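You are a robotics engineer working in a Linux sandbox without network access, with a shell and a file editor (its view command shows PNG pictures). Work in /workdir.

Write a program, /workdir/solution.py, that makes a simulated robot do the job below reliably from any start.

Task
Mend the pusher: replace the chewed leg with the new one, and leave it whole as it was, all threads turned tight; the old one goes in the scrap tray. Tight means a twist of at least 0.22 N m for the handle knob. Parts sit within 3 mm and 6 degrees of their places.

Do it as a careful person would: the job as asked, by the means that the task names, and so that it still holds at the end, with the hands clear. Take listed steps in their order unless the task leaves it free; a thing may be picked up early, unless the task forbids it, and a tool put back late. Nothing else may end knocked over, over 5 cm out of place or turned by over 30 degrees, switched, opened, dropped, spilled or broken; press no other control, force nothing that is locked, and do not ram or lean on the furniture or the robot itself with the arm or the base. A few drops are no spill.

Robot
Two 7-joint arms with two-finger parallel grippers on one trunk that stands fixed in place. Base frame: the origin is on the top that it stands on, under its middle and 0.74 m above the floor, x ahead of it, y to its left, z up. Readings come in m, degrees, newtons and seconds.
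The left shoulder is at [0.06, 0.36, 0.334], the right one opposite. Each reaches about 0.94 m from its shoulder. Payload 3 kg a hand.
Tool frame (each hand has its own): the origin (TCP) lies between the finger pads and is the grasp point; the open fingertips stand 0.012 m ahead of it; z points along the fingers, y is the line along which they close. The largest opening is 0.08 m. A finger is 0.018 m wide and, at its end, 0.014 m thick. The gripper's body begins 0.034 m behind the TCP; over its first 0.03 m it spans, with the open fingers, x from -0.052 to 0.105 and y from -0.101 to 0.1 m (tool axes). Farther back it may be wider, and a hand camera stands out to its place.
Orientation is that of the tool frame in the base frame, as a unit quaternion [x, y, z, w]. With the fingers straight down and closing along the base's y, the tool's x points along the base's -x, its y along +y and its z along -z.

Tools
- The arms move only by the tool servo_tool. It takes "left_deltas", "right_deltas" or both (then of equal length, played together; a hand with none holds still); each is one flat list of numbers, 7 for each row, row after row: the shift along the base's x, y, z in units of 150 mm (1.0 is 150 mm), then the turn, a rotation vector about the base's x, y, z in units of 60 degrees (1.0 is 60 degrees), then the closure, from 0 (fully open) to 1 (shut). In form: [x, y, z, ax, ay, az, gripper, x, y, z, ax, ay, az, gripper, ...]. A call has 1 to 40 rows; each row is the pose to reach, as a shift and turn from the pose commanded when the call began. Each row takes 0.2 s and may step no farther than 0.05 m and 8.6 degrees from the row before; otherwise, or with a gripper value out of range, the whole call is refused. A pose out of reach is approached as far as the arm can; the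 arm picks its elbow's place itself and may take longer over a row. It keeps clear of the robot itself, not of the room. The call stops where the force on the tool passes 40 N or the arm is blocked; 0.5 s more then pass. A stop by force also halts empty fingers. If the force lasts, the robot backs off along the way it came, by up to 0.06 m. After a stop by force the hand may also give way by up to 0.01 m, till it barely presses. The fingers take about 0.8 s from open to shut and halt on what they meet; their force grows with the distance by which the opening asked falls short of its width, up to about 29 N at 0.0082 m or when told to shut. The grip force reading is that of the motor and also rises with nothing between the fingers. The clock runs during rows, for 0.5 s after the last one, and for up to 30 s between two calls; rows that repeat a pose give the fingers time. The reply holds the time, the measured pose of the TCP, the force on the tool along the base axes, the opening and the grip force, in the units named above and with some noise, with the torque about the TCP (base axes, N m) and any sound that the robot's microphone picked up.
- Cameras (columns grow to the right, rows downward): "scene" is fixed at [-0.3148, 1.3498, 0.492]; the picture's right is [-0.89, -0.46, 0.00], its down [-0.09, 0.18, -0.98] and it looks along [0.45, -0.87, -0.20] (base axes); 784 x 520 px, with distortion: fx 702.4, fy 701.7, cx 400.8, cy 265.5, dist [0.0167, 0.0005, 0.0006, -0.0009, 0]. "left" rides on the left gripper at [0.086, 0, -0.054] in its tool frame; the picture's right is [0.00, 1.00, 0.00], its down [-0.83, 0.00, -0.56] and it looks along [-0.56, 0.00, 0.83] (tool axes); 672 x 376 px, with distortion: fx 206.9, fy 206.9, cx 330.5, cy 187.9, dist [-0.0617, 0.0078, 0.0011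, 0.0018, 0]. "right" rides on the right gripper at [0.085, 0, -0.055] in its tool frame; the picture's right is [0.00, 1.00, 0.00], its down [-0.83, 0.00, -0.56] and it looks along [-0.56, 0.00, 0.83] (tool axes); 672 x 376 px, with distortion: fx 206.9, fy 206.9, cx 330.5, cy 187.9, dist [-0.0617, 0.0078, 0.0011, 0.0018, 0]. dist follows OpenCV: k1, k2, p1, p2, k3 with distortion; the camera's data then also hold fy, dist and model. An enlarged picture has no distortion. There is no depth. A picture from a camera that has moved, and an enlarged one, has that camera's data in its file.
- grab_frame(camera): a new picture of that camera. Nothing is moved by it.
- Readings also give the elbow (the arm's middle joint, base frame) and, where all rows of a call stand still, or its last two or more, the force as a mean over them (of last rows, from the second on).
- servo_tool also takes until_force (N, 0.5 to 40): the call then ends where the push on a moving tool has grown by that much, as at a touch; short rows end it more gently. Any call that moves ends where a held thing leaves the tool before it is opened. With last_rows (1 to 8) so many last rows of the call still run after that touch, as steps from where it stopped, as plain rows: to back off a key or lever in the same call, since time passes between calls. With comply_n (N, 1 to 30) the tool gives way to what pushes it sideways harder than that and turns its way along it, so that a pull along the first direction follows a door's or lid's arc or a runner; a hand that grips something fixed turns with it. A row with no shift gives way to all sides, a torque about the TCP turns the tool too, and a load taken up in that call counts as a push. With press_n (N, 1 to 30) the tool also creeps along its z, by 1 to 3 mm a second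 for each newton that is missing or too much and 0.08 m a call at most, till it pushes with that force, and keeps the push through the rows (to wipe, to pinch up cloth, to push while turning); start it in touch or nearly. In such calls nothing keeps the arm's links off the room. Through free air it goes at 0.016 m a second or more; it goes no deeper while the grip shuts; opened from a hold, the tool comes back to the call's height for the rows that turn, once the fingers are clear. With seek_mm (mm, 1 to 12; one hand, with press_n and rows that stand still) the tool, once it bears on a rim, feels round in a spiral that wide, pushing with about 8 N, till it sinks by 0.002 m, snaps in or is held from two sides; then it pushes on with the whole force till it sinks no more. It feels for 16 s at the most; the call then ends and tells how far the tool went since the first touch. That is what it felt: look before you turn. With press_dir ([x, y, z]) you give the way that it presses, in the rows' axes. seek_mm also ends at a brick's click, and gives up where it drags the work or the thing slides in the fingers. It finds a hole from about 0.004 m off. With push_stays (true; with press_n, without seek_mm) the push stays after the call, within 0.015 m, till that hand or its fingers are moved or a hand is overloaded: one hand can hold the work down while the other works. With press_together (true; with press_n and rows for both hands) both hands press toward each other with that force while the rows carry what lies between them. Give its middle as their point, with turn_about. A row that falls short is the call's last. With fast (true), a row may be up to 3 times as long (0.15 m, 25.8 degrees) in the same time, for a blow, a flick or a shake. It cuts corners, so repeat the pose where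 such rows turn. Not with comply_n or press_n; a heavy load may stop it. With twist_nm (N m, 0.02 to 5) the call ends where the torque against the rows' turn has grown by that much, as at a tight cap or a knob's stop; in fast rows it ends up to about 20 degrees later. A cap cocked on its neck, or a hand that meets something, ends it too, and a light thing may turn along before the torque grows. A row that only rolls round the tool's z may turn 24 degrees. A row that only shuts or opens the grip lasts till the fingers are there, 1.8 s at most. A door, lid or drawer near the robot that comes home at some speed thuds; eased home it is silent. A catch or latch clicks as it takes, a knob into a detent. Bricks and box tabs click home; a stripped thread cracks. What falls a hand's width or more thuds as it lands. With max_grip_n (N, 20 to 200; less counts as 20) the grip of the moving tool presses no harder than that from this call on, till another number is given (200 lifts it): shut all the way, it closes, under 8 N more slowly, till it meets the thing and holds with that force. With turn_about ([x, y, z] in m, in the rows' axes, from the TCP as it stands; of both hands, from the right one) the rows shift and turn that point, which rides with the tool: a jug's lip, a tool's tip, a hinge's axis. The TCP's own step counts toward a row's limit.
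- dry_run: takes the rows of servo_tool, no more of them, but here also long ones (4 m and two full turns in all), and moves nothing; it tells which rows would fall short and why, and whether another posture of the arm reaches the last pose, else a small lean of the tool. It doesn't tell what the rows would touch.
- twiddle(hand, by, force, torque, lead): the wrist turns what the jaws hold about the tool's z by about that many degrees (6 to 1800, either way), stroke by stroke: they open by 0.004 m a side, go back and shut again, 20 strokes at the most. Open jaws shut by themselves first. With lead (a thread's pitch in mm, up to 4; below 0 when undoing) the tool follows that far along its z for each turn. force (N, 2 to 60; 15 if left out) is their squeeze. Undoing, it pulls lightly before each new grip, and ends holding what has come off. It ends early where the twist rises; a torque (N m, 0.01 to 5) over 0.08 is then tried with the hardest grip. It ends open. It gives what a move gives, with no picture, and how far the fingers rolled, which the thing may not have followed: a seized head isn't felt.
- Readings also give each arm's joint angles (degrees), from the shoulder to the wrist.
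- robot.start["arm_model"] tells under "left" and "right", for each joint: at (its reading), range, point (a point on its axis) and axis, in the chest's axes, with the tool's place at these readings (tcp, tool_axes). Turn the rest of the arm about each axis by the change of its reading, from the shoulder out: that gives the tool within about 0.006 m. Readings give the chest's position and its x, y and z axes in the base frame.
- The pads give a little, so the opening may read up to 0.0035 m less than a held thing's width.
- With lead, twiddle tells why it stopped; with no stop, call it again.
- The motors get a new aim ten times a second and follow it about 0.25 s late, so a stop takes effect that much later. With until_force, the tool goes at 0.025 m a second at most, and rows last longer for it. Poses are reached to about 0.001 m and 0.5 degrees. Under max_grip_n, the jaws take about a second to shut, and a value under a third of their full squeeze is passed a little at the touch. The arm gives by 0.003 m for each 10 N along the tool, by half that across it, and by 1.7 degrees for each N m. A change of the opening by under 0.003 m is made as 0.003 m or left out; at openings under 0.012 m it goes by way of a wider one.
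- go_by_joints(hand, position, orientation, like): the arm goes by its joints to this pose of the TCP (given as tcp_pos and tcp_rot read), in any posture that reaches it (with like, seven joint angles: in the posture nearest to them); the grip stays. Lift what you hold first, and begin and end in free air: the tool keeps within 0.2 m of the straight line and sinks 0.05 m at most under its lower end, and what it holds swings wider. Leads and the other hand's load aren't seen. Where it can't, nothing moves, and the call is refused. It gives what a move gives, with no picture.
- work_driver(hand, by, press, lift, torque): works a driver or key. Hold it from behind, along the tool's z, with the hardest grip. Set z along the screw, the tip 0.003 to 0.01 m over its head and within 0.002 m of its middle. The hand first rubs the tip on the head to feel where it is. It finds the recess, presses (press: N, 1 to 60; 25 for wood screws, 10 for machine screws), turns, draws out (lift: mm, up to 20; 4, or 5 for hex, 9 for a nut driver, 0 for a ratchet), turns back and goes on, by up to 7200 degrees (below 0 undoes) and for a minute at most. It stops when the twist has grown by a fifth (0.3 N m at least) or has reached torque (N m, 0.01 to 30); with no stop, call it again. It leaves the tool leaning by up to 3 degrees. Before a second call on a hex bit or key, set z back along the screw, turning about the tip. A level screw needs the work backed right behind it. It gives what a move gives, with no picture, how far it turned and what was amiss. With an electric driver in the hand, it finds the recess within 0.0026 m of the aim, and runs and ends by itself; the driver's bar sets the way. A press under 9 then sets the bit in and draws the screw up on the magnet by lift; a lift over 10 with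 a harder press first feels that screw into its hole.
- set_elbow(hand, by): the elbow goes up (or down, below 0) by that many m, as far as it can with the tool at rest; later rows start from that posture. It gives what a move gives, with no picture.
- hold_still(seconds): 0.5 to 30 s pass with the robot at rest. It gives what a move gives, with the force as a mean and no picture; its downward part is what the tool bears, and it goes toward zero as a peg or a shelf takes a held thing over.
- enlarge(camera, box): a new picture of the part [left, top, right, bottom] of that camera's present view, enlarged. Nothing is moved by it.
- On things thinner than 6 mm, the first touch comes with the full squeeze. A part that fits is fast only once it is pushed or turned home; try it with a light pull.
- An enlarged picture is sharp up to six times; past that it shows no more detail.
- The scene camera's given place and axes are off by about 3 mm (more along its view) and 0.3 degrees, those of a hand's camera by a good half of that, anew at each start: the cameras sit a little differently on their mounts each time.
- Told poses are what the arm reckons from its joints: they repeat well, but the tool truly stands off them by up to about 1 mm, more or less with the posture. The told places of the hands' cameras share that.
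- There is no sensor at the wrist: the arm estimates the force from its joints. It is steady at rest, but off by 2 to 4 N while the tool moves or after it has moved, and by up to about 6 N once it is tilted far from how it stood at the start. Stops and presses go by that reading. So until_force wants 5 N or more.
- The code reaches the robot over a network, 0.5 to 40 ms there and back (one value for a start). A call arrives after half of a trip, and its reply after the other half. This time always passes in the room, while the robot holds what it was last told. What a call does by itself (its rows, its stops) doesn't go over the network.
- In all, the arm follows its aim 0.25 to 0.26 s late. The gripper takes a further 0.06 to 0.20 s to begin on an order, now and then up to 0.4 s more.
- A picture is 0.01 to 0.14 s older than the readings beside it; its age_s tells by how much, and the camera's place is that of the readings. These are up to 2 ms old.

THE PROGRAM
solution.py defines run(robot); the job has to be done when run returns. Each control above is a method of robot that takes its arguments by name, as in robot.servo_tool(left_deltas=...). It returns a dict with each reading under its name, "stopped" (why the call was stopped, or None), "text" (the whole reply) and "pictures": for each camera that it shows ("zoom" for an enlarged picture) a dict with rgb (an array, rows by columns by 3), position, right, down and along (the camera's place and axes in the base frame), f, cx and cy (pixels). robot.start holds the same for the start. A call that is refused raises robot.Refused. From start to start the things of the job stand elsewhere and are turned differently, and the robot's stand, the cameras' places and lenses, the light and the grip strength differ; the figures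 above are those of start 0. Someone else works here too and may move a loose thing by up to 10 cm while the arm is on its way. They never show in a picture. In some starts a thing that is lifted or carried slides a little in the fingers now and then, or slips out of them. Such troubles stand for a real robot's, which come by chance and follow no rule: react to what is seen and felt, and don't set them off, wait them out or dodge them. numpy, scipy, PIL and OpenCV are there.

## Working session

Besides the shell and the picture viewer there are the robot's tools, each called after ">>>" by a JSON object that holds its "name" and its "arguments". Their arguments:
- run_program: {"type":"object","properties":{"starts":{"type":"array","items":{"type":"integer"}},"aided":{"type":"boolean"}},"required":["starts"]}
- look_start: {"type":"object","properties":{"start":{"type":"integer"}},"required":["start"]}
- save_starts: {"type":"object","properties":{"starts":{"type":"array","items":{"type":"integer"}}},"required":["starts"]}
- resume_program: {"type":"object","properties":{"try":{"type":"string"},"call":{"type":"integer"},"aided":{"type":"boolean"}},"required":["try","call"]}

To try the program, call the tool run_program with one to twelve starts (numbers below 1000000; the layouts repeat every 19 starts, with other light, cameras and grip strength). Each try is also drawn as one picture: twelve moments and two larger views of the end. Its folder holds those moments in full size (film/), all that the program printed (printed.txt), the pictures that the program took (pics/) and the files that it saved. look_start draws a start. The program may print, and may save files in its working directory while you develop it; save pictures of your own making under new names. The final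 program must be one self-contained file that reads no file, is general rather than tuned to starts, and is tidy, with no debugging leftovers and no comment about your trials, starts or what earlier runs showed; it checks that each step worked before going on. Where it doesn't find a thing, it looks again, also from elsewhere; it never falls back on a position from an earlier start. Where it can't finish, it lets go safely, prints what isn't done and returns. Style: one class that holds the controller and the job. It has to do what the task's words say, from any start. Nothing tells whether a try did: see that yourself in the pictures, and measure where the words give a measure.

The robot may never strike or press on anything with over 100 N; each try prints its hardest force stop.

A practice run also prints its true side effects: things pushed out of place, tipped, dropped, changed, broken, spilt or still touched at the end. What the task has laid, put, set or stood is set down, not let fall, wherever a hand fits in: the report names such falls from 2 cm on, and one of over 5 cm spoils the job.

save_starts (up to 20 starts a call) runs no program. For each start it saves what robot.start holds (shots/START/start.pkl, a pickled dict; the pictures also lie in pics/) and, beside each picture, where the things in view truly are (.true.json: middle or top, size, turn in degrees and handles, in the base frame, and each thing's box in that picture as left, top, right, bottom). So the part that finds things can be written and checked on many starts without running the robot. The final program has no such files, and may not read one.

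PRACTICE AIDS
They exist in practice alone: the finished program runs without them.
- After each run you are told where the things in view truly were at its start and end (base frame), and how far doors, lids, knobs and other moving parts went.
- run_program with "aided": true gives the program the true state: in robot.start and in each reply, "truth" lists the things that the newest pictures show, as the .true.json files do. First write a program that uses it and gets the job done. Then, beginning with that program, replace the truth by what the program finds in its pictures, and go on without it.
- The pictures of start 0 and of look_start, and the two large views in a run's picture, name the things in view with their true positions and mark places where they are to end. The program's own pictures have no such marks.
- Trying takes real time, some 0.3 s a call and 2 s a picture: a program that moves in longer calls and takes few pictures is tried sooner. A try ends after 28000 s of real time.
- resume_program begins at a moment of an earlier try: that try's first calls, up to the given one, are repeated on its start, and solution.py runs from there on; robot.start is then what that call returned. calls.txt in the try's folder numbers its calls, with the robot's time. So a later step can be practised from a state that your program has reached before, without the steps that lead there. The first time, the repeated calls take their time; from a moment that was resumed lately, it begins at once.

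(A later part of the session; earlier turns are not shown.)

```bash
cd /workdir; sed -n 860,1270p src/c_job.py
```

```text
        plan = self.choose(name, goals, costs)
        if not plan:
            raise RuntimeError(f"there is no room for the {name}")
        self.set_down(name, plan.goal)

    def lean_for(self, name, local):
        """The lean of the tool at which a knob that it holds like this would stand upright."""
        return np.degrees(np.arctan2(local[0, 2], -local[2, 2])) * (name in KNOBS)

    def turned(self, name, poses, costs):
        """Goals for a knob in every turn, since any will do; other goals as they are."""
        if name not in KNOBS:
            return poses, costs
        turns = np.arange(-180, 180, 30)[:, None]
        return (frame(*poses[:, :3, 3].T, heading(self.pose(name)) + turns).reshape(-1, 4, 4),
                (costs + 0.002 * abs(turns)).ravel())

    # ---- Retrieving

    def retrieve(self, name):
        """Find a lost thing again and, unless it is in its place, stand it on a free spot."""
        for turn in range(7):
            self.hunt(name)
            if name in ("sole", "tray") or self.settled(name, 10 if turn else 0.1):
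                self.lost.remove(name)
                return
            if not self.take_fallen(name):
                self.drag(name)
                continue
            along, camera = np.linalg.inv(self.taken)[0, [3, 0]]
            if name not in KNOBS and toppled(roll_of(-self.taken[2])) and along * camera > 0.08:
                self.hand_over(name)
            self.unload()
        raise RuntimeError(f"the {name} can't be stood up")

    def settled(self, name, crowd):
        """Whether a part is on its seat, scrapped, or standing with no more than this crowding."""
        pose = self.pose(name)
        if self.seated(name, pose):
            seat = self.pose("sole") @ SEATS[name]
            if name in KNOBS:
                self.unwound[name] = np.clip(360 * (pose - seat)[2, 3] / PITCH - 300, 0, THREAD)
                seat = frame(*seat[:2, 3], pose[2, 3], heading(pose))
            self.put(name, "sole", seat)
        elif name == "old leg" and self.in_tray(name):
            self.put(name, "tray", pose)
        elif (tilt(pose) < (15 if name in KNOBS else 5) and pose[2, 3] < 0.004
              and crowding(self.heights([name]), upright(pose)[None], self.footprint(name))[0] < crowd):
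            self.put(name, None, upright(pose))
        else:
            return False
        return True

    def in_tray(self, name):
        points = carry(np.linalg.inv(self.pose("tray")) @ self.pose(name), spots_on(SHAPES[name]))
        return (abs(points) < (0.135, 0.0425, 0.055)).all()

    def fallen_grips(self, name):
        """Tool poses for taking a part as it lies, each with the width there and a cost."""
        pose = self.pose(name)
        if name in KNOBS:
            head, top = carry(pose, np.array([0, 0, 0.019])), pose[:3, 2]
            for yaw in azimuth(top) + np.arange(0, 360, 30):
                for lean in np.linspace(*LEANS, 6):
                    tool = frame(*head, yaw) @ leaning(lean)
                    need = self.lean_for(name, np.linalg.inv(tool) @ pose)
                    left = abs(need - np.clip(need, *LEANS))
                    yield tool, GRIPS[name].width, (0.06 * left + 3 * (left > 25) + 0.01 * abs(lean)
                                                    + 15 * abs(top @ tool[:3, 1]))
            return
        roll = roll_of(pose[2])
        for along, depth, camera in product(np.arange(-0.09, 0.091, 0.015), (0.012, 0), (1, -1)):
            place, width = grip_across(name, roll, along, depth)
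            grip = place @ frame(yaw=90 - 90 * camera) @ DOWN
            if width < 0.062 and not within(SHAPES[name], carry(grip, BODY), 0.008).any():
                # A bar that has to change hands is taken by an end, with the camera outward.
                cost = 30 * abs(along * camera - 0.02)
                if toppled(roll):
                    cost = (6 + cost) * (along * camera < 0.08)
                yield pose @ grip, width, cost + 1.5 * (depth == 0)

    def take_fallen(self, name):
        """Pick a part up as it lies; False if there is no room for the fingers."""
        heights, options = self.heights([name]), []
        floor = np.minimum(heights, 0.004)
        for tool, width, cost in self.fallen_grips(name):
            points = hand_points(width + 0.014)
            tool = raised(tool, max(heights_under(floor, tool[None], points).max() + 0.002, 0))
            options.append((cost, crowding(heights, tool[None], points)[0], [tool], width))
        choice = self.approach(options)
        if not choice:
            return False
        (tool,), width = choice
        self.opening[self.hand] = width + 0.014
        self.close_in(name, tool, 0.05)
        if self.reading("finger_gap") < 0.006:
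            raise RuntimeError(f"the fingers missed the {name}")
        self.take(name, np.linalg.inv(tool) @ self.pose(name))
        clear = tool if name in KNOBS else raised(levelled(tool), 0.12 * abs(tool[2, 0]))
        self.move(raised(clear, GRIPS[name].entry + 0.015), 0.008)
        return True

    def approach(self, options):
        """Of (cost, crowding, tool poses, detail), go above the easiest that a hand can pass."""
        ranked = []
        for (cost, crowd, poses, detail), hand in product(options, HANDS):
            strain = self.strain(hand, np.array(poses)).max()
            if max(crowd, strain) < 10:
                ranked.append((cost + crowd + strain + self.reluctance(hand), hand, poses, detail))
        for _, hand, poses, detail in sorted(ranked, key=lambda option: option[0])[:12]:
            self.use(hand)
            hover = raised(poses[0], 0.2 - poses[0][2, 3])
            if self.reachable(self.route(self.aim[hand], hover)[::-2][::-1] + poses):
                self.travel(hover)
                self.untwist()
                return poses, detail
        return None

    def drag(self, name):
        """Draw a part out into the open, with the shut fingertips pressed onto it."""
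        heights, spots = self.heights([name]), carry(self.pose(name), spots_on(SHAPES[name]))
        turns = frame(yaw=np.arange(0, 360, 15))
        room = sum(crowding(heights, frame(*far * turns[:, :2, 0].T), spots) for far in (0.02, 0.04))
        way = frame(*0.04 * turns[room.argmin(), :2, 0])
        top = spots[np.linalg.norm((spots - spots.mean(axis=0))[:, :2], axis=1) < 0.025, 2].max()
        touches = frame(*spots.mean(axis=0)[:2], top + 0.012) @ turns @ DOWN
        crowds = np.maximum(*(crowding(heights, poses, hand_points(0))
                              for poses in (touches, way @ touches)))
        choice = self.approach([(0, crowd, [touch, way @ touch], None)
                                for crowd, touch in zip(crowds, touches)])
        if not choice:
            raise RuntimeError(f"no hand reaches the {name}")
        touch = choice[0][0]
        self.opening[self.hand] = 0
        self.move(raised(touch, 0.03))
        if self.move(raised(touch, -0.012), 0.003, until_force=6):
            self.move(way @ self.aim[self.hand], 0.003, press_n=6)
        self.rise(0.2)

    def hand_over(self, name):
        """Pass a fallen bar to the other hand, which takes it a quarter turn nearer to its top."""
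        giver, point = self.hand, np.linalg.inv(self.taken)[:3, 3]
        roll, end = 90 * round(roll_of(-self.taken[2]) / 90), np.sign(point[0])
        grip = frame(*point) @ rolled(-roll) @ frame(yaw=90 - 90 * end) @ DOWN
        place, width = grip_across(name, roll - 90 * np.sign(roll), -GRIPS[name].offsets[0] * end)
        other_grip = place @ frame(yaw=90 + 90 * end) @ DOWN
        bar = min((frame(0.41, 0, 0.33, yaw) @ rolled(roll - 45 * np.sign(roll)) for yaw in (0, 180)),
                  key=lambda bar: SIDE[giver] * (bar @ grip)[1, 2])
        self.travel(levelled(bar @ grip))
        self.untwist()
        self.move(bar @ grip)
        self.hand = OTHER[giver]
        try:
            self.opening[self.hand] = 0.07
            self.travel(bar @ other_grip @ frame(z=-0.15))
            self.move(bar @ other_grip @ frame(z=-0.04))
            if not self.move(bar @ other_grip, 0.005, until_force=9):
                self.set_jaws(0)
                if abs(self.reading("finger_gap") - width) < 0.005:
                    self.take(name, np.linalg.inv(other_grip))
                    self.hand = giver
        finally:
            self.set_jaws(0.07)
            self.move(self.aim[self.hand] @ frame(z=-0.15))
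            self.use(self.holder[name])
        self.move(levelled(self.aim[self.hand]))

    # ---- Knobs

    def knob_plans(self, knob, soles, heights):
        """For each hand and facing: its cost of working on a knob, at each pose of the sole."""
        outward = soles @ SEATS[knob] @ frame(z=TURNING_HEIGHT, yaw=180 * (knob == KNOBS[0]))
        return {(hand, facing): 0.5 * (facing == 180) + np.max(
            [self.effort(hand, outward @ frame(yaw=facing + yaw) @ DOWN, heights)
             for yaw in np.linspace(-SWING, SWING, 7)], axis=0) for hand in HANDS for facing in (0, 180)}

    def over_knob(self, knob, turn):
        """The tool pose for turning a knob, so many degrees from the camera pointing outward."""
        z = SEATS[knob][2, 3] + TURNING_HEIGHT + PITCH * np.clip(self.unwound[knob], 0, THREAD) / 360
        return frame(*self.axis, z, heading(self.pose("sole")) + 180 * (knob == KNOBS[0]) + turn) @ DOWN

    def stud(self, knob):
        return (self.pose("sole") @ SEATS[knob])[:2, 3]

    def see_knob(self, knob, leeway):
        """Look at a knob on the pusher; where its height belies the count of turns, trust that."""
        seen = 360 * self.check_seated(knob)[2] / PITCH
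        if np.linalg.norm(self.stud(knob) - self.axis) > leeway:
            raise RuntimeError("the pusher has shifted")
        if abs(seen - min(self.unwound[knob], THREAD)) > 900:
            self.unwound[knob] = np.clip(seen, 0, THREAD)

    def reach_knob(self, knob):
        """Bring the open fingers of a hand down round a knob; gives the hand's facing."""
        self.axis = self.stud(knob)
        plans = self.knob_plans(knob, self.pose("sole")[None], self.heights(self.group("sole")))
        for hand, facing in sorted(plans, key=lambda key: plans[key][0] + self.reluctance(key[0])):
            self.use(hand)
            hover = raised(self.over_knob(knob, facing), 0.06)
            swing = [self.over_knob(knob, facing + yaw) for yaw in (0, SWING, 0, -SWING)]
            if self.reachable(self.route(self.aim[hand], hover)[::-3][::-1] + swing):
                break
        else:
            raise RuntimeError(f"no hand reaches the {knob}")
        self.opening[hand] = 0.08
        self.travel(hover)
        self.untwist()
        self.see_knob(knob, 0.015)
        self.axis = self.stud(knob)
        self.opening[hand] = GRIPS[knob].opening
        self.move(raised(self.over_knob(knob, facing), 0.025))
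        if self.move(self.over_knob(knob, facing), 0.005, until_force=9):
            raise RuntimeError(f"the fingers landed on the {knob}")
        return facing

    def stroke(self, knob, facing, sense):
        """Take hold of a knob and turn it as far as the hand can. True if it resisted hard."""
        # A lobe has to point straight at one of the pads, or the grip would squeeze the knob out.
        lobe = heading(self.pose(knob)) + 90 - heading(self.over_knob(knob, facing - SWING * sense))
        skip = max(0, (sense * lobe + 6) % 36 - 6)
        aim, start = self.aim[self.hand], self.over_knob(knob, facing - (SWING - skip) * sense)
        level = frame(*start[:3, 3], heading(aim)) @ DOWN
        rows = self.straight(aim, level) + helix(level, wrap(heading(start) - heading(aim)), 22, 0)
        self.servo(rows + rows[-1:], [GRIPS[knob].opening] * len(rows) + [0])
        self.check_gap(knob)
        if self.unwound[knob] < (200 if sense < 0 else 100):
            turned, resisted = self.firm_turn(knob, sense)
        else:
            turned, resisted = 2 * SWING - skip, False
            self.servo(helix(start, turned * sense, 22, PITCH))
        self.unwound[knob] += turned * sense
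        self.local[knob] = self.local[knob] @ frame(z=PITCH * turned * sense / 360, yaw=turned * sense)
        return resisted

    def let_go(self, knob):
        if not self.opening[self.hand]:
            self.set_jaws(GRIPS[knob].opening)
        self.see_knob(knob, 0.007)

    def firm_turn(self, knob, sense):
        """Turn the held knob by one lobe while pressing the pusher onto the table to hold it.

        The press slants toward the pusher's middle, so that the far end grips the table too.
        """
        start, inward = self.aim[self.hand], self.pose("sole")[:2, 3] - self.stud(knob)
        press = {"press_n": float(min(18, 0.56 * self.reading("grip_force"))),
                 "press_dir": [*(0.27 * inward / np.linalg.norm(inward)).tolist(), -0.96]}
        self.servo([start] * 6, **press)
        aim, stop = self.aim[self.hand], {"twist_nm": TIGHT} if sense < 0 else {}
        stopped = self.servo(helix(aim, 72 * sense, 4, 0), **press, **stop)
        end = self.tool(self.hand)
        # The press leaves the arm's aim some way below the tool, so this lift may come out short.
        with suppress(RuntimeError):
            self.servo([end, raised(end, 0.008)], [GRIPS[knob].opening] * 2)
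        self.aim[self.hand] = self.tool(self.hand)
        if start[2, 3] - end[2, 3] > 0.005:
            raise RuntimeError(f"the {knob} slid between the pads")
        return abs(wrap(heading(end) - heading(aim))), stopped

    def unscrew(self, knob):
        facing = self.reach_knob(knob)
        for _ in range(36):
            self.stroke(knob, facing, 1)
            if self.unwound[knob] > THREAD + 150:
                self.take(knob, np.linalg.inv(frame(z=TURNING_HEIGHT) @ DOWN))
                self.move(raised(self.aim[self.hand], GRIPS[knob].entry), 0.005)
                self.see_in_hand(knob, self.look())
                return
            self.let_go(knob)
        raise RuntimeError(f"the {knob} does not come off")

    def tighten(self, knob):
        """Screw a knob down until it has three times resisted hard and is seen to turn no farther."""
        facing, stalls = self.reach_knob(knob), 0
        for _ in range(40):
            before = heading(self.local[knob])
            stalls = stalls + 1 if self.stroke(knob, facing, -1) else 0
            self.let_go(knob)
            gain = abs((heading(self.local[knob]) - before + 36) % 72 - 36)
            if stalls > 4 or stalls > 2 and gain < 7:
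                self.move(raised(self.aim[self.hand], 0.06))
                if self.unwound[knob] > 300:
                    raise RuntimeError(f"the {knob} has jammed above its seat")
                return
        raise RuntimeError(f"the {knob} does not come tight")

    # ---- The job

    def sites(self):
        """Places for the pusher near its own, with the cost of the knob work at each."""
        here = self.pose("sole")
        steps = np.arange(-0.16, 0.161, 0.02)
        moves = np.array([(x, y, yaw) for x in steps for y in steps for yaw in range(-90, 91, 15)])
        poses = frame(*(here[:2, 3] + moves[:, :2]).T, 0, heading(here) + moves[:, 2])
        heights = self.heights(self.group("sole"))
        work = sum(np.min(list(self.knob_plans(knob, poses, heights).values()), axis=0) for knob in KNOBS)
        room = crowding(np.maximum(heights, np.float32(0.02) * ~self.bare), poses, self.footprint("sole"))
        return poses, work + room + 8 * np.linalg.norm(moves * [1, 1, 0.0015], axis=1)

    def make_room(self):
        """Move the pusher if a knob stands where no hand can work on it with ease."""
        here, heights = self.pose("sole"), self.heights(self.group("sole"))
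        if self.held() or any(min(self.knob_plans(knob, here[None], heights).values())[0] > 4
                              for knob in KNOBS):
            self.home = self.home or [here]
            self.set_down("sole", self.bring("sole", self.sites))

    def put_back(self):
        if self.home:
            self.set_down("sole", self.bring("sole", lambda: (np.array(self.home), np.zeros(1))))

    def take_off(self, name):
        """Take a part off the pusher and stand it on the table."""
        if name in KNOBS and self.holder[name] == "sole":
            self.unscrew(name)
        if self.holder[name]:
            self.set_down(name, self.bring(name, lambda: self.turned(name, *self.free_spots(name))))

    def scrap(self, name):
        def aims():
            steps = np.array([(x, y) for x in (0, -0.012, 0.012) for y in (0, -0.01, 0.01)])
            return (np.array([self.pose("tray") @ frame(x, y, 0.004, yaw) @ frame(y=-0.005)
                              for yaw in (0, 180) for x, y in steps]),
                    np.tile(60 * np.linalg.norm(steps, axis=1), 2))
        if self.holder[name] != "tray":
            self.set_down(name, self.bring(name, aims, "tray"), "tray")
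            pose, support = self.best_fit([self.look()], name, [self.pose(name)], STANDING, (8, 4, 2, 2))
            self.put(name, "tray", pose)
            if support < LIKELY or not self.in_tray(name):
                self.lost.add(name)
                raise RuntimeError(f"the {name} is not seen in the tray")

    def assemble(self, name):
        def aims():
            flips = (0, 180) if name in BARS else (0,)
            poses = np.array([self.pose("sole") @ SEATS[name] @ frame(yaw=yaw) for yaw in flips])
            return self.turned(name, poses, np.array(flips) / 45)
        if self.holder[name] != "sole":
            self.insert(name, self.bring(name, aims, "sole"))
            seat = self.pose("sole") @ SEATS[name]
            if name in KNOBS:
                self.unwound[name] = THREAD
                seat = raised(seat, PITCH * THREAD / 360)
            self.release(name, "sole", seat)
        if name in KNOBS:
            self.tighten(name)
        elif np.linalg.norm(self.check_seated(name)[:3]) > 0.0028:
            self.lost.add(name)
            raise RuntimeError(f"the {name} is not right down in its seat")

    def attempt(self, task, step, *arguments):
        """Do a step; after a setback, set things right and try it afresh."""
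        self.setbacks = []
        while len(self.setbacks) < 8:
            try:
                if self.setbacks:
                    self.recover()
                step(*arguments)
                return True
            except (RuntimeError, self.robot.Refused) as setback:
                print(f"Trying to {task}: {setback}")
                self.setbacks.append(self.hand)
        return False

    def back_off(self):
        """Get the hand up into free air, and the arm back into its natural posture."""
        with suppress(RuntimeError):
            if not self.held() and not self.opening[self.hand]:
                self.set_jaws(min(self.reading("finger_gap") + 0.016, 0.08))
        with suppress(RuntimeError):
            self.rise(0.2)
        self.untwist()
        with suppress(RuntimeError):
            self.move(levelled(self.aim[self.hand]))

    def recover(self):
        self.back_off()
        if OTHER[self.hand] in self.holder.values():
            self.use(OTHER[self.hand])
        if self.held() and (self.lost or len(self.setbacks) > 1):
            self.unload()
        for name in [name for name in SHAPES if name in self.lost]:
            self.retrieve(name)

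    def withdraw(self):
        """Set down what is still held and take the hands clear."""
        self.back_off()
        if self.held():
            self.lost.add(self.held())
            self.unload()
        self.use(self.hand)
        self.park()

    def mend(self):
        steps = [("find the things", self.survey),
                 *((f"set the {hand} camera true", self.calibrate, hand) for hand in HANDS),
                 ("make room round the pusher", self.make_room),
                 *((f"take the {name} off", self.take_off, name) for name in (*KNOBS, *BARS[::-1])),
                 ("put the old leg in the scrap tray", self.scrap, "old leg"),
                 *((f"fit the {name}", self.assemble, name)
                   for name in ("new leg", *BARS, *KNOBS[::-1])),
                 ("put the pusher back in its place", self.put_back)]
        while steps and self.attempt(*steps[0]):
            steps.pop(0)
        self.lost.clear()
        self.attempt("take the hands clear", self.withdraw)
        print("Not done: " + ", ".join(step[0] for step in steps) if steps else "The pusher is mended.")


def run(robot):
    PusherMender(robot).mend()
```

```bash
cd /workdir; cat ed.py; cat tmp/e13.py; cat src/dev.py; cat rl.sh lg.sh mv.sh; ls runs | tail -12
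```

```text
def sub(s,a,b):
    assert s.count(a)==1,(s.count(a),a); return s.replace(a,b)
def cut(s,a,b,new):
    assert s.count(a)==1,(s.count(a),a)
    i=s.index(a); j=s.index(b,i); return s[:i]+new+s[j:]

class Exp(Dev):
    P=0.6; plan=None; rng=None; done=()
    def take(s,name,local):
        super().take(name,local); s.plan=None
        if s.rng is None: s.rng=np.random.default_rng(int(abs(s.pose('sole')[0,3])*1e6))
        key=(name,s.task[:3])
        if key not in s.done and name!='sole':
            s.done+=(key,)
            if s.rng.random()<s.P*(0.5 if name in KNOBS else 1): s.plan=[int(s.rng.choice([0,1,1,1,1,2])),s.rng.random()]
    def attempt(s,task,*a): s.task=task; return super().attempt(task,*a)
    def servo(s,poses,openings=None,**o):
        if s.plan and s.held() and not o and len(poses)>1:
            s.plan[0]-=1
            if s.plan[0]<0:
                name=s.held(); k=len(poses)-1 if len(poses)<8 and poses[-1][2,3]>poses[0][2,3] else int(s.plan[1]**1.5*len(poses)); s.plan=None
                P=poses[:k+1]; nx=[p for p in poses[k+1:k+3] if p[2,3]>P[-1][2,3]-0.001]; P=P+nx+[(P+nx)[-1]]*2
                w=s.width; s.width=0
                Dev.servo(s,P,[0]*k+[w+0.008]*(len(P)-k)); s.width=w
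                s.log('DROP',name,'z %.0f'%((P[k]@s.local[name])[2,3]*1000))
                return Dev.servo(s,P[-1:],[0])
        return Dev.servo(s,poses,openings,**o)
MENDER=Exp


# ======== development harness (not part of the final program) ========
import pickle, traceback, time, functools
np.set_printoptions(precision=4, suppress=True, linewidth=200)
TN={"sole":"pusher sole","good leg":"leg","new leg":"leg","old leg":"chewed leg","riser":"riser","handle":"pusher handle","first knob":"handle knob","second knob":"handle knob","tray":"scrap tray"}
TC={"sole":(0,0,0.0385),"good leg":(0,0.005,0.0215),"new leg":(0,0.005,0.0215),"old leg":(0,0.005,0.0215),"riser":(0,0,0.013),"handle":(0,0,0.038),"first knob":(0,0,0.0125),"second knob":(0,0,0.0125),"tray":(0,0,0.015)}
STOP=False
class Spy:
    def __init__(s,robot,log): s._r=robot; s._log=log; s.n=0; s.start=robot.start; s.Refused=robot.Refused; s.truth=None; s.pic=None
    def __getattr__(s,name):
        f=getattr(s._r,name)
        def g(**k):
            s.n+=1
            try: r=f(**k)
            except s._r.Refused as e: s._log('REFUSED',name,e); raise
            if name=='dry_run':
                if 'fall short' in r['text']: s._log('dry:',r['text'][r['text'].find('(row'):][:150])
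            elif name in('grab_frame','enlarge'): s.truth=r.get('truth'); s.pic=r['pictures']
            elif r.get('stopped'):
                h='left' if 'left_deltas' in k else 'right'
                s._log('stop:',r['stopped'][:70],np.array(r[h+'_tcp_pos']),'F',r[h+'_contact_force'],'Tz',r[h+'_ft_torque'][2])
            return r
        return g
class Dev(PusherMender):
    def __init__(s,robot):
        s.out=open('log.txt','w'); s.mv=open('moves.txt','w'); s.depth=0; s.shots=[]
        super().__init__(Spy(robot,s.log))
    def log(s,*a): print('%d %.0fs'%(s.robot.n,s.state['time_s']),' '*s.depth,*a,file=s.out,flush=True)
    def err(s,name,pose):
        T=[t for t in (s.robot.truth or []) if t['name']==TN[name]]
        if not T: return ''
        c=carry(pose,np.array(TC[name])); t=min(T,key=lambda t:np.linalg.norm(t['centre']-c))
        e=(c-t['centre'])@pose[:3,:3]*1000; m=72 if name in KNOBS else 180
        return 'err %.1f %.1f %.1f %.1f tilt %s'%(*e,(heading(pose)-t['yaw']+m/2)%m-m/2,t.get('tilt'))
    def look(s):
        v=super().look(); p=dict(s.robot.pic[s.hand]); p['rgb']=cv2.imencode('.png',np.ascontiguousarray(p['rgb']))[1]
        p.update(call=s.robot.n,hand=s.hand,tool=s.tool(s.hand),gap=s.reading('finger_gap'),mount=s.mount[s.hand],truth=s.robot.truth,poses={n:s.pose(n) for n in s.holder},holder=dict(s.holder),fits=[])
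        s.shots.append(p); return v
    def best_fit(s,views,name,guesses,slack,reaches):
        pose,sup=super().best_fit(views,name,guesses,slack,reaches); o=offset(s.pose(name),pose)
        if slack is FALLEN: return pose,sup
        s.log('fit %s/%s n%d sup %.2f d %.1f %.1f %.1f | %.1f %.1f %.1f'%(name,s.holder[name],len(guesses),sup,*o[:3]*1000,*np.degrees(o[3:])),s.err(name,pose))
        s.shots[-1]['fits'].append((name,pose,sup,slack,s.pose(name),{n:s.pose(n) for n in s.holder},s.group(name)))
        return pose,sup
    def servo(s,poses,openings=None,**o):
        a=s.aim[s.hand]; t0=s.state['time_s']
        try: return super().servo(poses,openings,**o)
        finally:
            t=s.tool(s.hand); e=offset(poses[-1],t); g=poses[-1]
            print('%d %.0fs %s n%d %.1fs'%(s.robot.n,s.state['time_s'],s.hand[0],len(poses),s.state['time_s']-t0),'to',g[:3,3],'%.1f'%heading(g),'err',np.round(e[:3]*1000,1),np.round(np.degrees(e[3:]),1),'gap',s.reading('finger_gap'),'F',s.reading('contact_force'),'Tz',s.reading('ft_torque')[2],'q',np.round(s.reading('joint angles')).astype(int),o,s.state['stopped'] or '',file=s.mv,flush=True)
            if np.linalg.norm(e[:3])>0.004 and not o: print(s.state['text'][:600],file=s.mv,flush=True)
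    def stroke(s,knob,facing,sense):
        u=s.unwound[knob]; r=super().stroke(knob,facing,sense)
        p=s.shots[-1]; f=p['fits'][-1]; o=offset(f[5]['sole']@SEATS[knob],f[1])
        s.log('< stroke %s u %.0f rise %.1f (%.1f) yaw %.1f turned %.0f %s gap %s'%(knob,u,o[2]*1000,u/288,np.degrees(o[5])%72,s.unwound[knob]-u,r,s.reading('finger_gap')))
        return r
    def locate(s,views,name,radius):
        ok=super().locate(views,name,radius); p=s.pose(name); s.shots[-1]['located']=(name,p,ok)
        s.log('located',name,ok,'at',np.round(1000*carry(np.linalg.inv(s.pose('sole'))@p,np.array(TC[name]))),'yaw %.0f tilt %.0f'%(wrap(heading(p)-heading(s.pose('sole'))),tilt(p)),s.err(name,p)); return ok
    def recover(s):
        if STOP: raise ValueError('stop at first setback')
        super().recover()
    def save(s,tag):
        pickle.dump({k:getattr(s,k) for k in ('aim','opening','mount','parked','hand','holder','local','bare','clutter','unwound','taken','width','lost','home')},open('state_%d.pkl'%s.robot.n,'wb'))
def traced(name,args=True,res=False,q=False):
    f=getattr(Dev,name)
    @functools.wraps(f)
    def g(s,*a,**k):
        txt=' '.join(x for x in a if isinstance(x,str))
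        if args: s.log('>',name,txt,s.hand[0])
        s.depth+=1
        try: r=f(s,*a,**k)
        except RuntimeError as e:
            if s.depth==1: s.log('SETBACK',e)
            raise
        finally: s.depth-=1
        if res: s.log('<',name,txt,('%s cost %.1f goal %s %.0f'%(s.hand,r.cost,r.goal[:2,3].round(3),heading(r.goal)) if hasattr(r,'cost') else np.round(np.array(r,float),4) if r is not None else None),*(['gap',s.reading('finger_gap'),s.reading('grip_force'),'z',s.tool(s.hand)[2,3],'q',np.round(s.reading('joint angles')).astype(int)] if q else []))
        return r
    setattr(Dev,name,g)
for n in ('survey','calibrate','unscrew','tighten','take_off','hunt','scrap','assemble','make_room','put_back','retrieve','drag','hand_over','take_fallen','overview','peek','unload','recover','insert','pick','set_down'): traced(n)
for n in ('choose','scars','settled','locate','reach_knob'): traced(n,False,True)
for n in ('lower','firm_turn','close_in'): traced(n,False,True,True)
MENDER=Dev
def run(robot):
    m=MENDER(robot); t=time.process_time()
    try: m.mend()
    except Exception: m.log(traceback.format_exc()); print('FAILED',traceback.format_exc()[-300:])
    m.log('end cpu %.0f'%(time.process_time()-t)); m.save('end')
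    pickle.dump(m.shots,open('log.pkl','wb'))
#!/bin/bash
# rl.sh run from to : recovery-level trace
./lg.sh $1 ${2:-0} ${3:-99999} | grep -v "stroke\|fit \|< locate\|> hunt\|firm_turn\|> recover\|scars\|> peek\|> set_down\|> unload\|> retrieve\|> take_fallen\|touch \[" | sed 's/  */ /g; s/ q \[.*//; s/ z \(0\.[0-9][0-9][0-9]\)[0-9]*/ z\1/' | cut -c1-${W:-130}
#!/bin/bash
# lg.sh run from to : trace lines of calls from..to
grep -v "^ \|^Trace\|^$" /workdir/runs/$1/log.txt | awk -v a=${2:-0} -v b=${3:-99999} '$1>=a && $1<=b' | sed 's/ tilt 0$//; s/stopped in row \([0-9]*\) ([a-z]* hand): /r\1 /; s/the force on the tool changed by as[ a-z]*/touch /' | cut -c1-${W:-150}
#!/bin/bash
grep "^[0-9]* [0-9]*s [lr] " /workdir/runs/$1/moves.txt | awk -v a=${2:-0} -v b=${3:-99999} '$1>=a && $1<=b' | sed 's/stopped in row \([0-9]*\) ([a-z]* hand): /r\1 /; s/the force on the tool changed by as[ a-z]*/touch /; s/  */ /g' | cut -c1-${W:-230}
035_start2
035_start5
035_start6
035_start8
036_start10
036_start11
036_start16
036_start2
036_start3
036_start5
036_start6
036_start8
```

```bash
cd /workdir; W=220 ./mv.sh 036_start16 235 256; cat shot.py | head -40
```

```text
235 372s r n7 3.2s to [0.3564 0.0217 0.0937] -145.1 err [0. 0.2 0.2] [-0.2 -0.1 -0. ] gap 0.0321 F [0.0, 1.3, 1.0] Tz -0.22 q [ 58 15 -5 141 4 24 15] {} 
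236 373s r n5 1.6s to [0.3564 0.0217 0.0941] -38.1 err [0.1 0.6 0.4] [ 0. 0.1 -0. ] gap 0.0321 F [1.2, 0.2, 1.1] Tz 0.03 q [ 39 16 12 141 -8 24 -84] {} 
237 374s r n1 0.9s to [0.3563 0.0215 0.094 ] -38.1 err [-0.7 -0.2 -0. ] [ 0. 0.1 -0. ] gap 0.0462 F [2.1, 0.8, 1.3] Tz 0.03 q [ 39 16 12 140 -8 24 -84] {} 
239 378s r n7 3.7s to [0.3564 0.0217 0.094 ] -145.8 err [-0.3 -0.4 0.3] [ 0.3 -0.2 0.3] gap 0.0321 F [1.1, -0.8, 1.1] Tz 0.01 q [ 57 15 -4 140 2 24 17] {} 
240 380s r n5 1.7s to [0.3564 0.0217 0.0943] -37.8 err [-0.1 -0.4 0.2] [-0.1 0.1 -0.1] gap 0.0321 F [1.2, 1.3, 1.2] Tz 0.03 q [ 37 16 14 140 -9 25 -84] {} 
241 380s r n1 0.9s to [0.3565 0.0218 0.0943] -37.8 err [-0.2 -0.3 0.5] [-0.1 0. 0.3] gap 0.0462 F [0.8, 0.5, 1.5] Tz 0.0 q [ 38 16 14 140 -9 25 -83] {} 
243 384s r n7 3.7s to [0.3564 0.0217 0.094 ] -146.0 err [-0.2 0. 0.2] [-0.1 -0. 0.3] gap 0.0323 F [0.9, 1.7, -0.1] Tz -0.09 q [ 57 15 -5 140 3 24 16] {} 
244 386s r n5 1.6s to [0.3564 0.0217 0.0943] -38.0 err [-0.1 0.6 -0.5] [0. 0.1 0. ] gap 0.0323 F [1.7, 0.7, 1.3] Tz 0.17 q [ 38 15 13 141 -8 25 -84] {} 
245 387s r n5 1.6s to [0.3563 0.0216 0.1145] -38.0 err [-0.1 0.2 -0.2] [0. 0.1 0.2] gap 0.0323 F [1.7, 2.0, 1.2] Tz -0.17 q [ 38 12 14 141 -6 27 -85] {} 
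249 392s r n16 4.4s to [0.2595 0.0201 0.0365] -158.2 err [ 0.1 -0. 0.1] [ 0. -0.1 -0.4] gap 0.0258 F [1.2, 0.4, -0.1] Tz -0.03 q [ 74 20 -9 148 14 12 29] {} 
250 393s r n1 1.1s to [0.2595 0.0201 0.0365] -158.1 err [ 0.4 -0. -0.1] [ 0.1 -0.1 0.3] gap 0.0422 F [1.9, 1.1, 0.7] Tz -0.02 q [ 74 20 -9 149 14 12 30] {} 
251 394s r n5 1.6s to [0.2594 0.02 0.2 ] -158.1 err [ 0.4 -0.3 -0.3] [ 0. -0.2 0.2] gap 0.0422 F [0.9, 0.3, 1.4] Tz -0.07 q [ 78 -8 -16 150 -4 38 44] {} 
252 395s r n1 0.7s to [0.2593 0.0199 0.2001] -158.2 err [0.2 0.1 0.1] [ 0.1 -0.1 0.1] gap 0.0422 F [0.9, 0.3, 1.6] Tz -0.07 q [ 78 -8 -16 150 -4 38 43] {} 
254 401s r n27 6.2s to [0.26 0.02 0.21] 47.2 err [-0. 0. 0.4] [-0. 0.1 -0.3] gap 0.0422 F [1.3, 0.4, 0.8] Tz -0.08 q [ 89 -10 -27 149 -7 40 -160] {} 
# shot.py run call[:fitindex] ... -> tmp/s.png  (overlay of fits; call:r = raw)
from vl import *
run=sys.argv[1]; L={p['call']:p for p in load('runs/%s/log.pkl'%run)}
ims=[]
for a in sys.argv[2:]:
    c,_,k=a.partition(':'); p=L[int(c)]; v=V(p,p['mount'])
    if k=='r' or not p['fits']: im=cv2.resize(p['rgb'][...,::-1],None,fx=2,fy=2,interpolation=cv2.INTER_CUBIC); t=''
    else:
        name,pose,sup,slack,before,poses,group=p['fits'][int(k or 0)]
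        mov=[(SHAPES[n],pose@np.linalg.inv(before)@poses[n]) for n in group]; oth=[(SHAPES[n],poses[n]) for n in poses if n not in group]
        im=overlay(v,mov,oth); t='%s %.2f'%(name,sup)
    im=np.ascontiguousarray(im[:,W0:W1]) if (W0:=int(os.environ.get('X0',270)))is not None and (W1:=int(os.environ.get('X1',1070))) else im
    cv2.putText(im,a+' '+t,(5,20),0,0.6,(255,255,0),2); ims.append(im)
n=int(os.environ.get('C',2))
while len(ims)%n and len(ims)>n: ims.append(ims[0]*0)
im=np.vstack([np.hstack(ims[i:i+n]) for i in range(0,len(ims),n)]); s=float(os.environ.get('S',1))
cv2.imwrite('tmp/s.png',cv2.resize(im,None,fx=s,fy=s,interpolation=cv2.INTER_AREA))
```

```bash
cd /workdir; W=170 ./lg.sh 036_start16 238 275; python shot.py 036_start16 242:r 246:r; grep -n "249\b" runs/036_start16/calls.txt | head -3
```

```text
238 374s    fit sole/None n1 sup 0.67 d 0.2 0.1 0.2 | -0.1 -0.1 0.3 err -0.7 -0.5 -0.1 0.2
238 374s    fit second knob/sole n3 sup 0.88 d 0.1 -0.1 -0.0 | 0.0 0.0 -1.1 err 0.1 0.4 1.5 -0.9
240 380s    < stroke second knob u 2185 rise 8.5 (7.6) yaw 34.9 turned 108 False gap 0.0321
242 380s    fit sole/None n1 sup 0.65 d -0.2 -0.2 -0.7 | 0.0 0.1 -0.2 err -0.8 -0.8 -0.8 -0.0
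242 380s    fit second knob/sole n3 sup 0.77 d 0.2 0.1 -0.1 | 0.0 0.0 1.1 err 1.4 0.6 0.9 -2.0
244 386s    < stroke second knob u 2293 rise 8.8 (8.0) yaw 72.0 turned 108 False gap 0.0323
246 387s    fit second knob/right n3 sup 0.96 d -0.4 0.3 1.0 | -0.0 -0.0 -14.3 err -0.0 -0.1 0.7 0.5
247 387s   < choose second knob right cost 0.5 goal [0.26 0.02] -172
247 387s   > set_down second knob r
249 392s   SETBACK the second knob slipped out of the fingers
249 392s  > recover  r
252 395s   > retrieve second knob r
252 395s    > hunt second knob r
261 409s     fit sole/None n1 sup 0.72 d 0.5 -0.4 1.2 | -0.1 -0.1 0.1 err -0.3 -1.1 0.5 0.1
261 409s     fit first knob/None n3 sup 0.94 d 0.9 0.2 1.0 | -0.0 -0.0 0.3 err 1.0 0.2 0.5 1.5
261 409s     fit tray/None n1 sup 0.84 d -0.5 -1.8 -0.1 | 0.0 0.1 0.1 err -0.5 -2.1 -1.5 0.4
261 409s      located second knob True at [103. -65.  15.] yaw 113 tilt 62 err -0.8 -2.1 0.7 31.5 tilt 63
261 409s     < locate second knob 1.0
261 409s    < settled second knob 0.0
261 409s    > take_fallen second knob r
267 429s     < close_in second knob None gap 0.0342 38.2 z 0.0186 q [ 69  25  -7 144  16  12  47]
268 430s    > unload  r
269 430s     < choose second knob right cost 1.1 goal [ 0.26 -0.06] 21
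269 430s     > set_down second knob r
273 438s       stop: r6 touch [ 0.2602 -0.0454  0.0191] F [2.9, 2.0, 3.1] Tz 0.29
273 440s      < lower  -0.001 gap 0.0336 37.8 z 0.0191 q [ 49  28  -3 136  39  56  13]
275 442s    > hunt second knob r
249:249 391.8 s servo_tool
655:655 1249.7 s servo_tool
656:656 1249.8 s grab_frame
```

View /workdir/tmp/s.png

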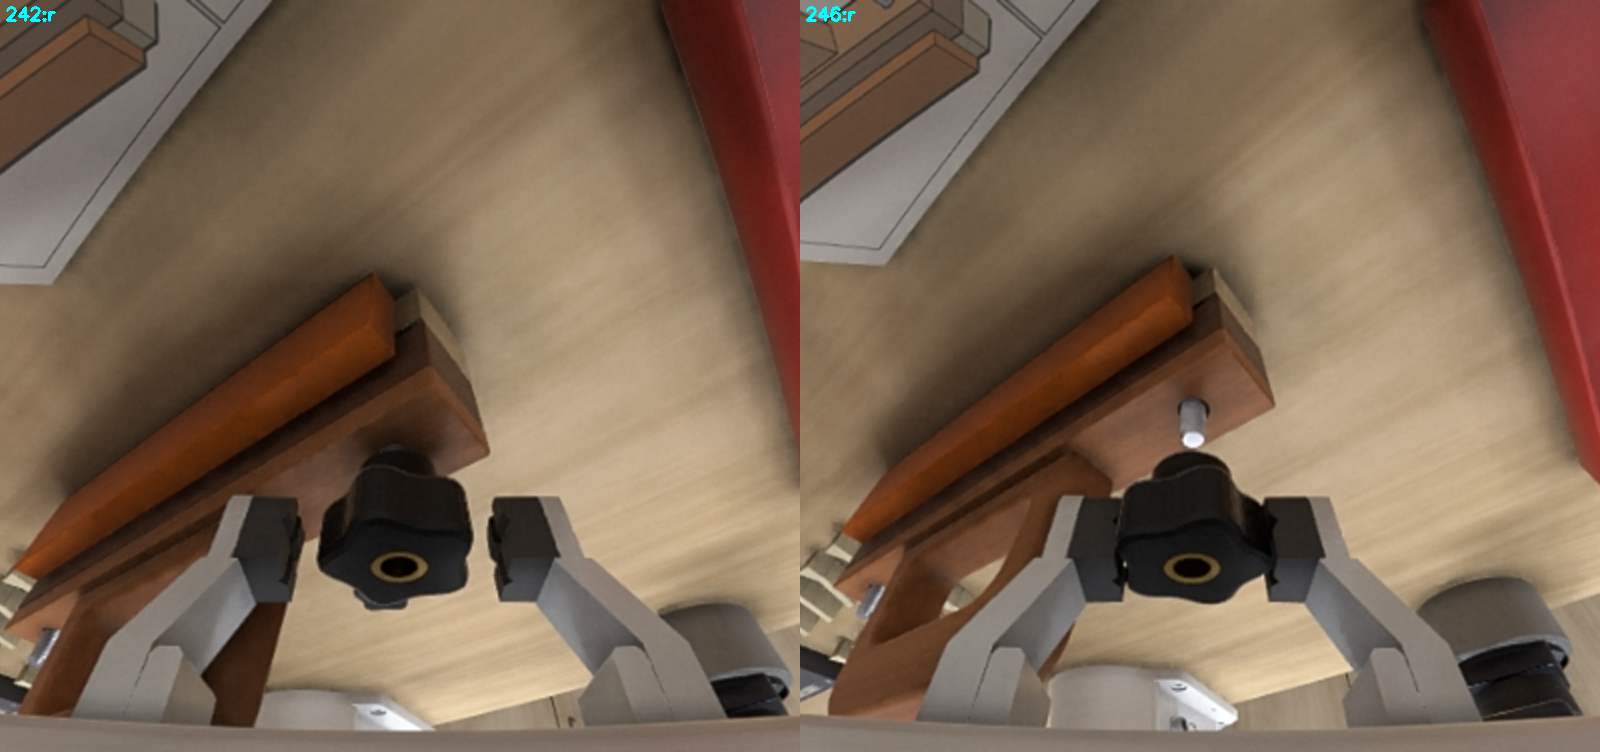

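```bash
cd /workdir; W=150 ./rl.sh 036_start16 249 470 | head -90; cat t14.py; cat t20.py
```

```text
249 392s SETBACK the second knob slipped out of the fingers
261 409s located second knob True at [103. -65. 15.] yaw 113 tilt 62 err -0.8 -2.1 0.7 31.5 tilt 63
261 409s < settled second knob 0.0
267 429s < close_in second knob None gap 0.0342 38.2 z0.018
269 430s < choose second knob right cost 1.1 goal [ 0.26 -0.06] 21
273 440s < lower -0.001 gap 0.0336 37.8 z0.019
287 466s located second knob True at [159. -88. 15.] yaw 84 tilt 87 err 2.2 0.3 0.4 35.6 tilt 90
287 466s < settled second knob 0.0
293 489s < close_in second knob None gap 0.0332 38.5 z0.015
295 490s < choose second knob left cost 2.1 goal [ 0.26 -0.04] -68
299 499s < lower -0.0 gap 0.0332 38.0 z0.018
310 515s located second knob True at [151. -79. 16.] yaw 28 tilt 94 err -0.3 -1.4 1.4 30.8 tilt 90
310 515s < settled second knob 0.0
316 540s < close_in second knob None gap 0.0332 38.1 z0.016
318 541s < choose second knob left cost 3.0 goal [0.22 0. ] -4
322 550s < lower 0.0018 gap 0.0332 37.6 z0.019
333 566s located second knob True at [ 106. -126. 16.] yaw 64 tilt 88 err 0.1 -1.5 1.3 -33.2 tilt 90
333 566s < settled second knob 0.0
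339 591s < close_in second knob None gap 0.0332 37.9 z0.016
341 592s < choose second knob left cost 2.1 goal [ 0.26 -0.04] -28
345 600s < lower 0.0012 gap 0.0332 38.1 z0.019
356 616s located second knob True at [152. -79. 15.] yaw 32 tilt 91 err -0.2 -0.8 1.3 34.5 tilt 90
356 616s < settled second knob 0.0
362 640s < close_in second knob None gap 0.0332 37.8 z0.016
364 642s < choose second knob left cost 3.5 goal [0.24 0. ] 0
366 642s stop: r15 the held thing left the tool; the comma [0.2468 0.014 0.0587] F [0.4, -1.2, 1.3] Tz 0.06
366 646s SETBACK the second knob slipped out of the fingers
378 664s located second knob True at [ 56. -89. 12.] yaw -138 tilt 178 err -0.9 2.5 0.4 -1.8 tilt 180
378 664s < settled second knob 0.0
386 696s < close_in second knob None gap 0.0332 38.1 z0.015
388 697s < choose second knob right cost 2.4 goal [ 0.3 -0.06] -140
392 709s < lower 0.0065 gap 0.0332 38.3 z0.029
403 726s located second knob True at [199. -49. 13.] yaw 24 tilt 179 err -1.8 -0.2 -1.4 0.7 tilt 180
403 726s < settled second knob 0.0
409 748s < close_in second knob None gap 0.0332 38.0 z0.013
411 750s < choose second knob right cost 4.1 goal [0.22 0.02] 82
415 761s < lower 0.0021 gap 0.0332 38.0 z 0.02
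426 775s located second knob True at [ 111. -139. 13.] yaw 172 tilt 179 err -0.8 -0.6 -0.7 0.1 tilt 180
426 775s < settled second knob 0.0
432 798s stop: r8 the arm was blocked (hand on something [0.2189 0.0161 0.0368] F [1.3, 0.6, 3.5] Tz 0.05
432 800s SETBACK the fingers landed on the second knob
445 827s located second knob True at [ 112. -139. 12.] yaw 100 tilt 178 err 1.1 1.0 0.4 0.5 tilt 180
445 827s < settled second knob 0.0
452 852s < close_in second knob None gap 0.0332 37.7 z0.017
454 854s < choose second knob left cost 2.4 goal [ 0.26 -0.04] 9
458 864s < lower 0.0022 gap 0.0332 37.6 z0.020
470 885s located second knob True at [162. -96. 12.] yaw -166 tilt 64 err -0.9 -2.7 0.2 -0.3 tilt 63
470 885s < settled second knob 0.0
exec(open('t13.py').read().split("O={")[0])
r=sys.argv[1]; S=[s for s in pickle.load(open('runs/%s/log.pkl'%r,'rb')) if 'located' in s]
for s in S[:int(sys.argv[2])]:
    n,p,ok=s['located']; m=mender(r); P=s['poses']; m.nm=n; m.width=0; m.lost={n}; m.holder=dict.fromkeys(P); m.local=dict(P); m.local[n]=p; sim(m)
    m.aim={h:m.with_wrist(h,0.28,SIDE[h]*0.79,0.4,-45) for h in HANDS}; m.parked=set(HANDS)
    lean=lambda t:np.degrees(np.arcsin(t[2,0]))
    if m.take_fallen(n):
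        t=m.aim[m.hand]; print(s['call'],m.hand,'tilt %.0f pick lean %.0f'%(tilt(p),lean(t)),'need %.0f'%m.lean_for(n,m.local[n]),m.local[n][:3,3],end=' ')
        m.unload(); print('-> lean %.0f tilt %.0f'%(lean(m.aim[m.hand]),tilt(m.pose(n))))
exec(open('t13.py').read().split("O={")[0])
r=sys.argv[1]; s=[s for s in pickle.load(open('runs/%s/log.pkl'%r,'rb')) if 'located' in s and s['call']==int(sys.argv[2])][0]
n,p,ok=s['located']; m=mender(r); P=s['poses']; m.nm=n; m.width=0; m.lost={n}; m.holder=dict.fromkeys(P); m.local=dict(P); m.local[n]=p; sim(m)
print(p[:3,3],p[:3,2],P['sole'][:2,3],heading(P['sole']))
def ap(options):
    for cost,crowd,poses,_ in sorted(options,key=lambda o:o[0])[:14]:
        t=poses[0]; print('%.1f crowd %.1f'%(cost,crowd),'strain',[round(m.strain(h,t[None])[0],1) for h in HANDS],'lean %.0f'%np.degrees(np.arcsin(t[2,0])),'yaw %.0f z %.3f'%(heading(t),t[2,3]))
m.approach=ap; m.take_fallen(n)
```

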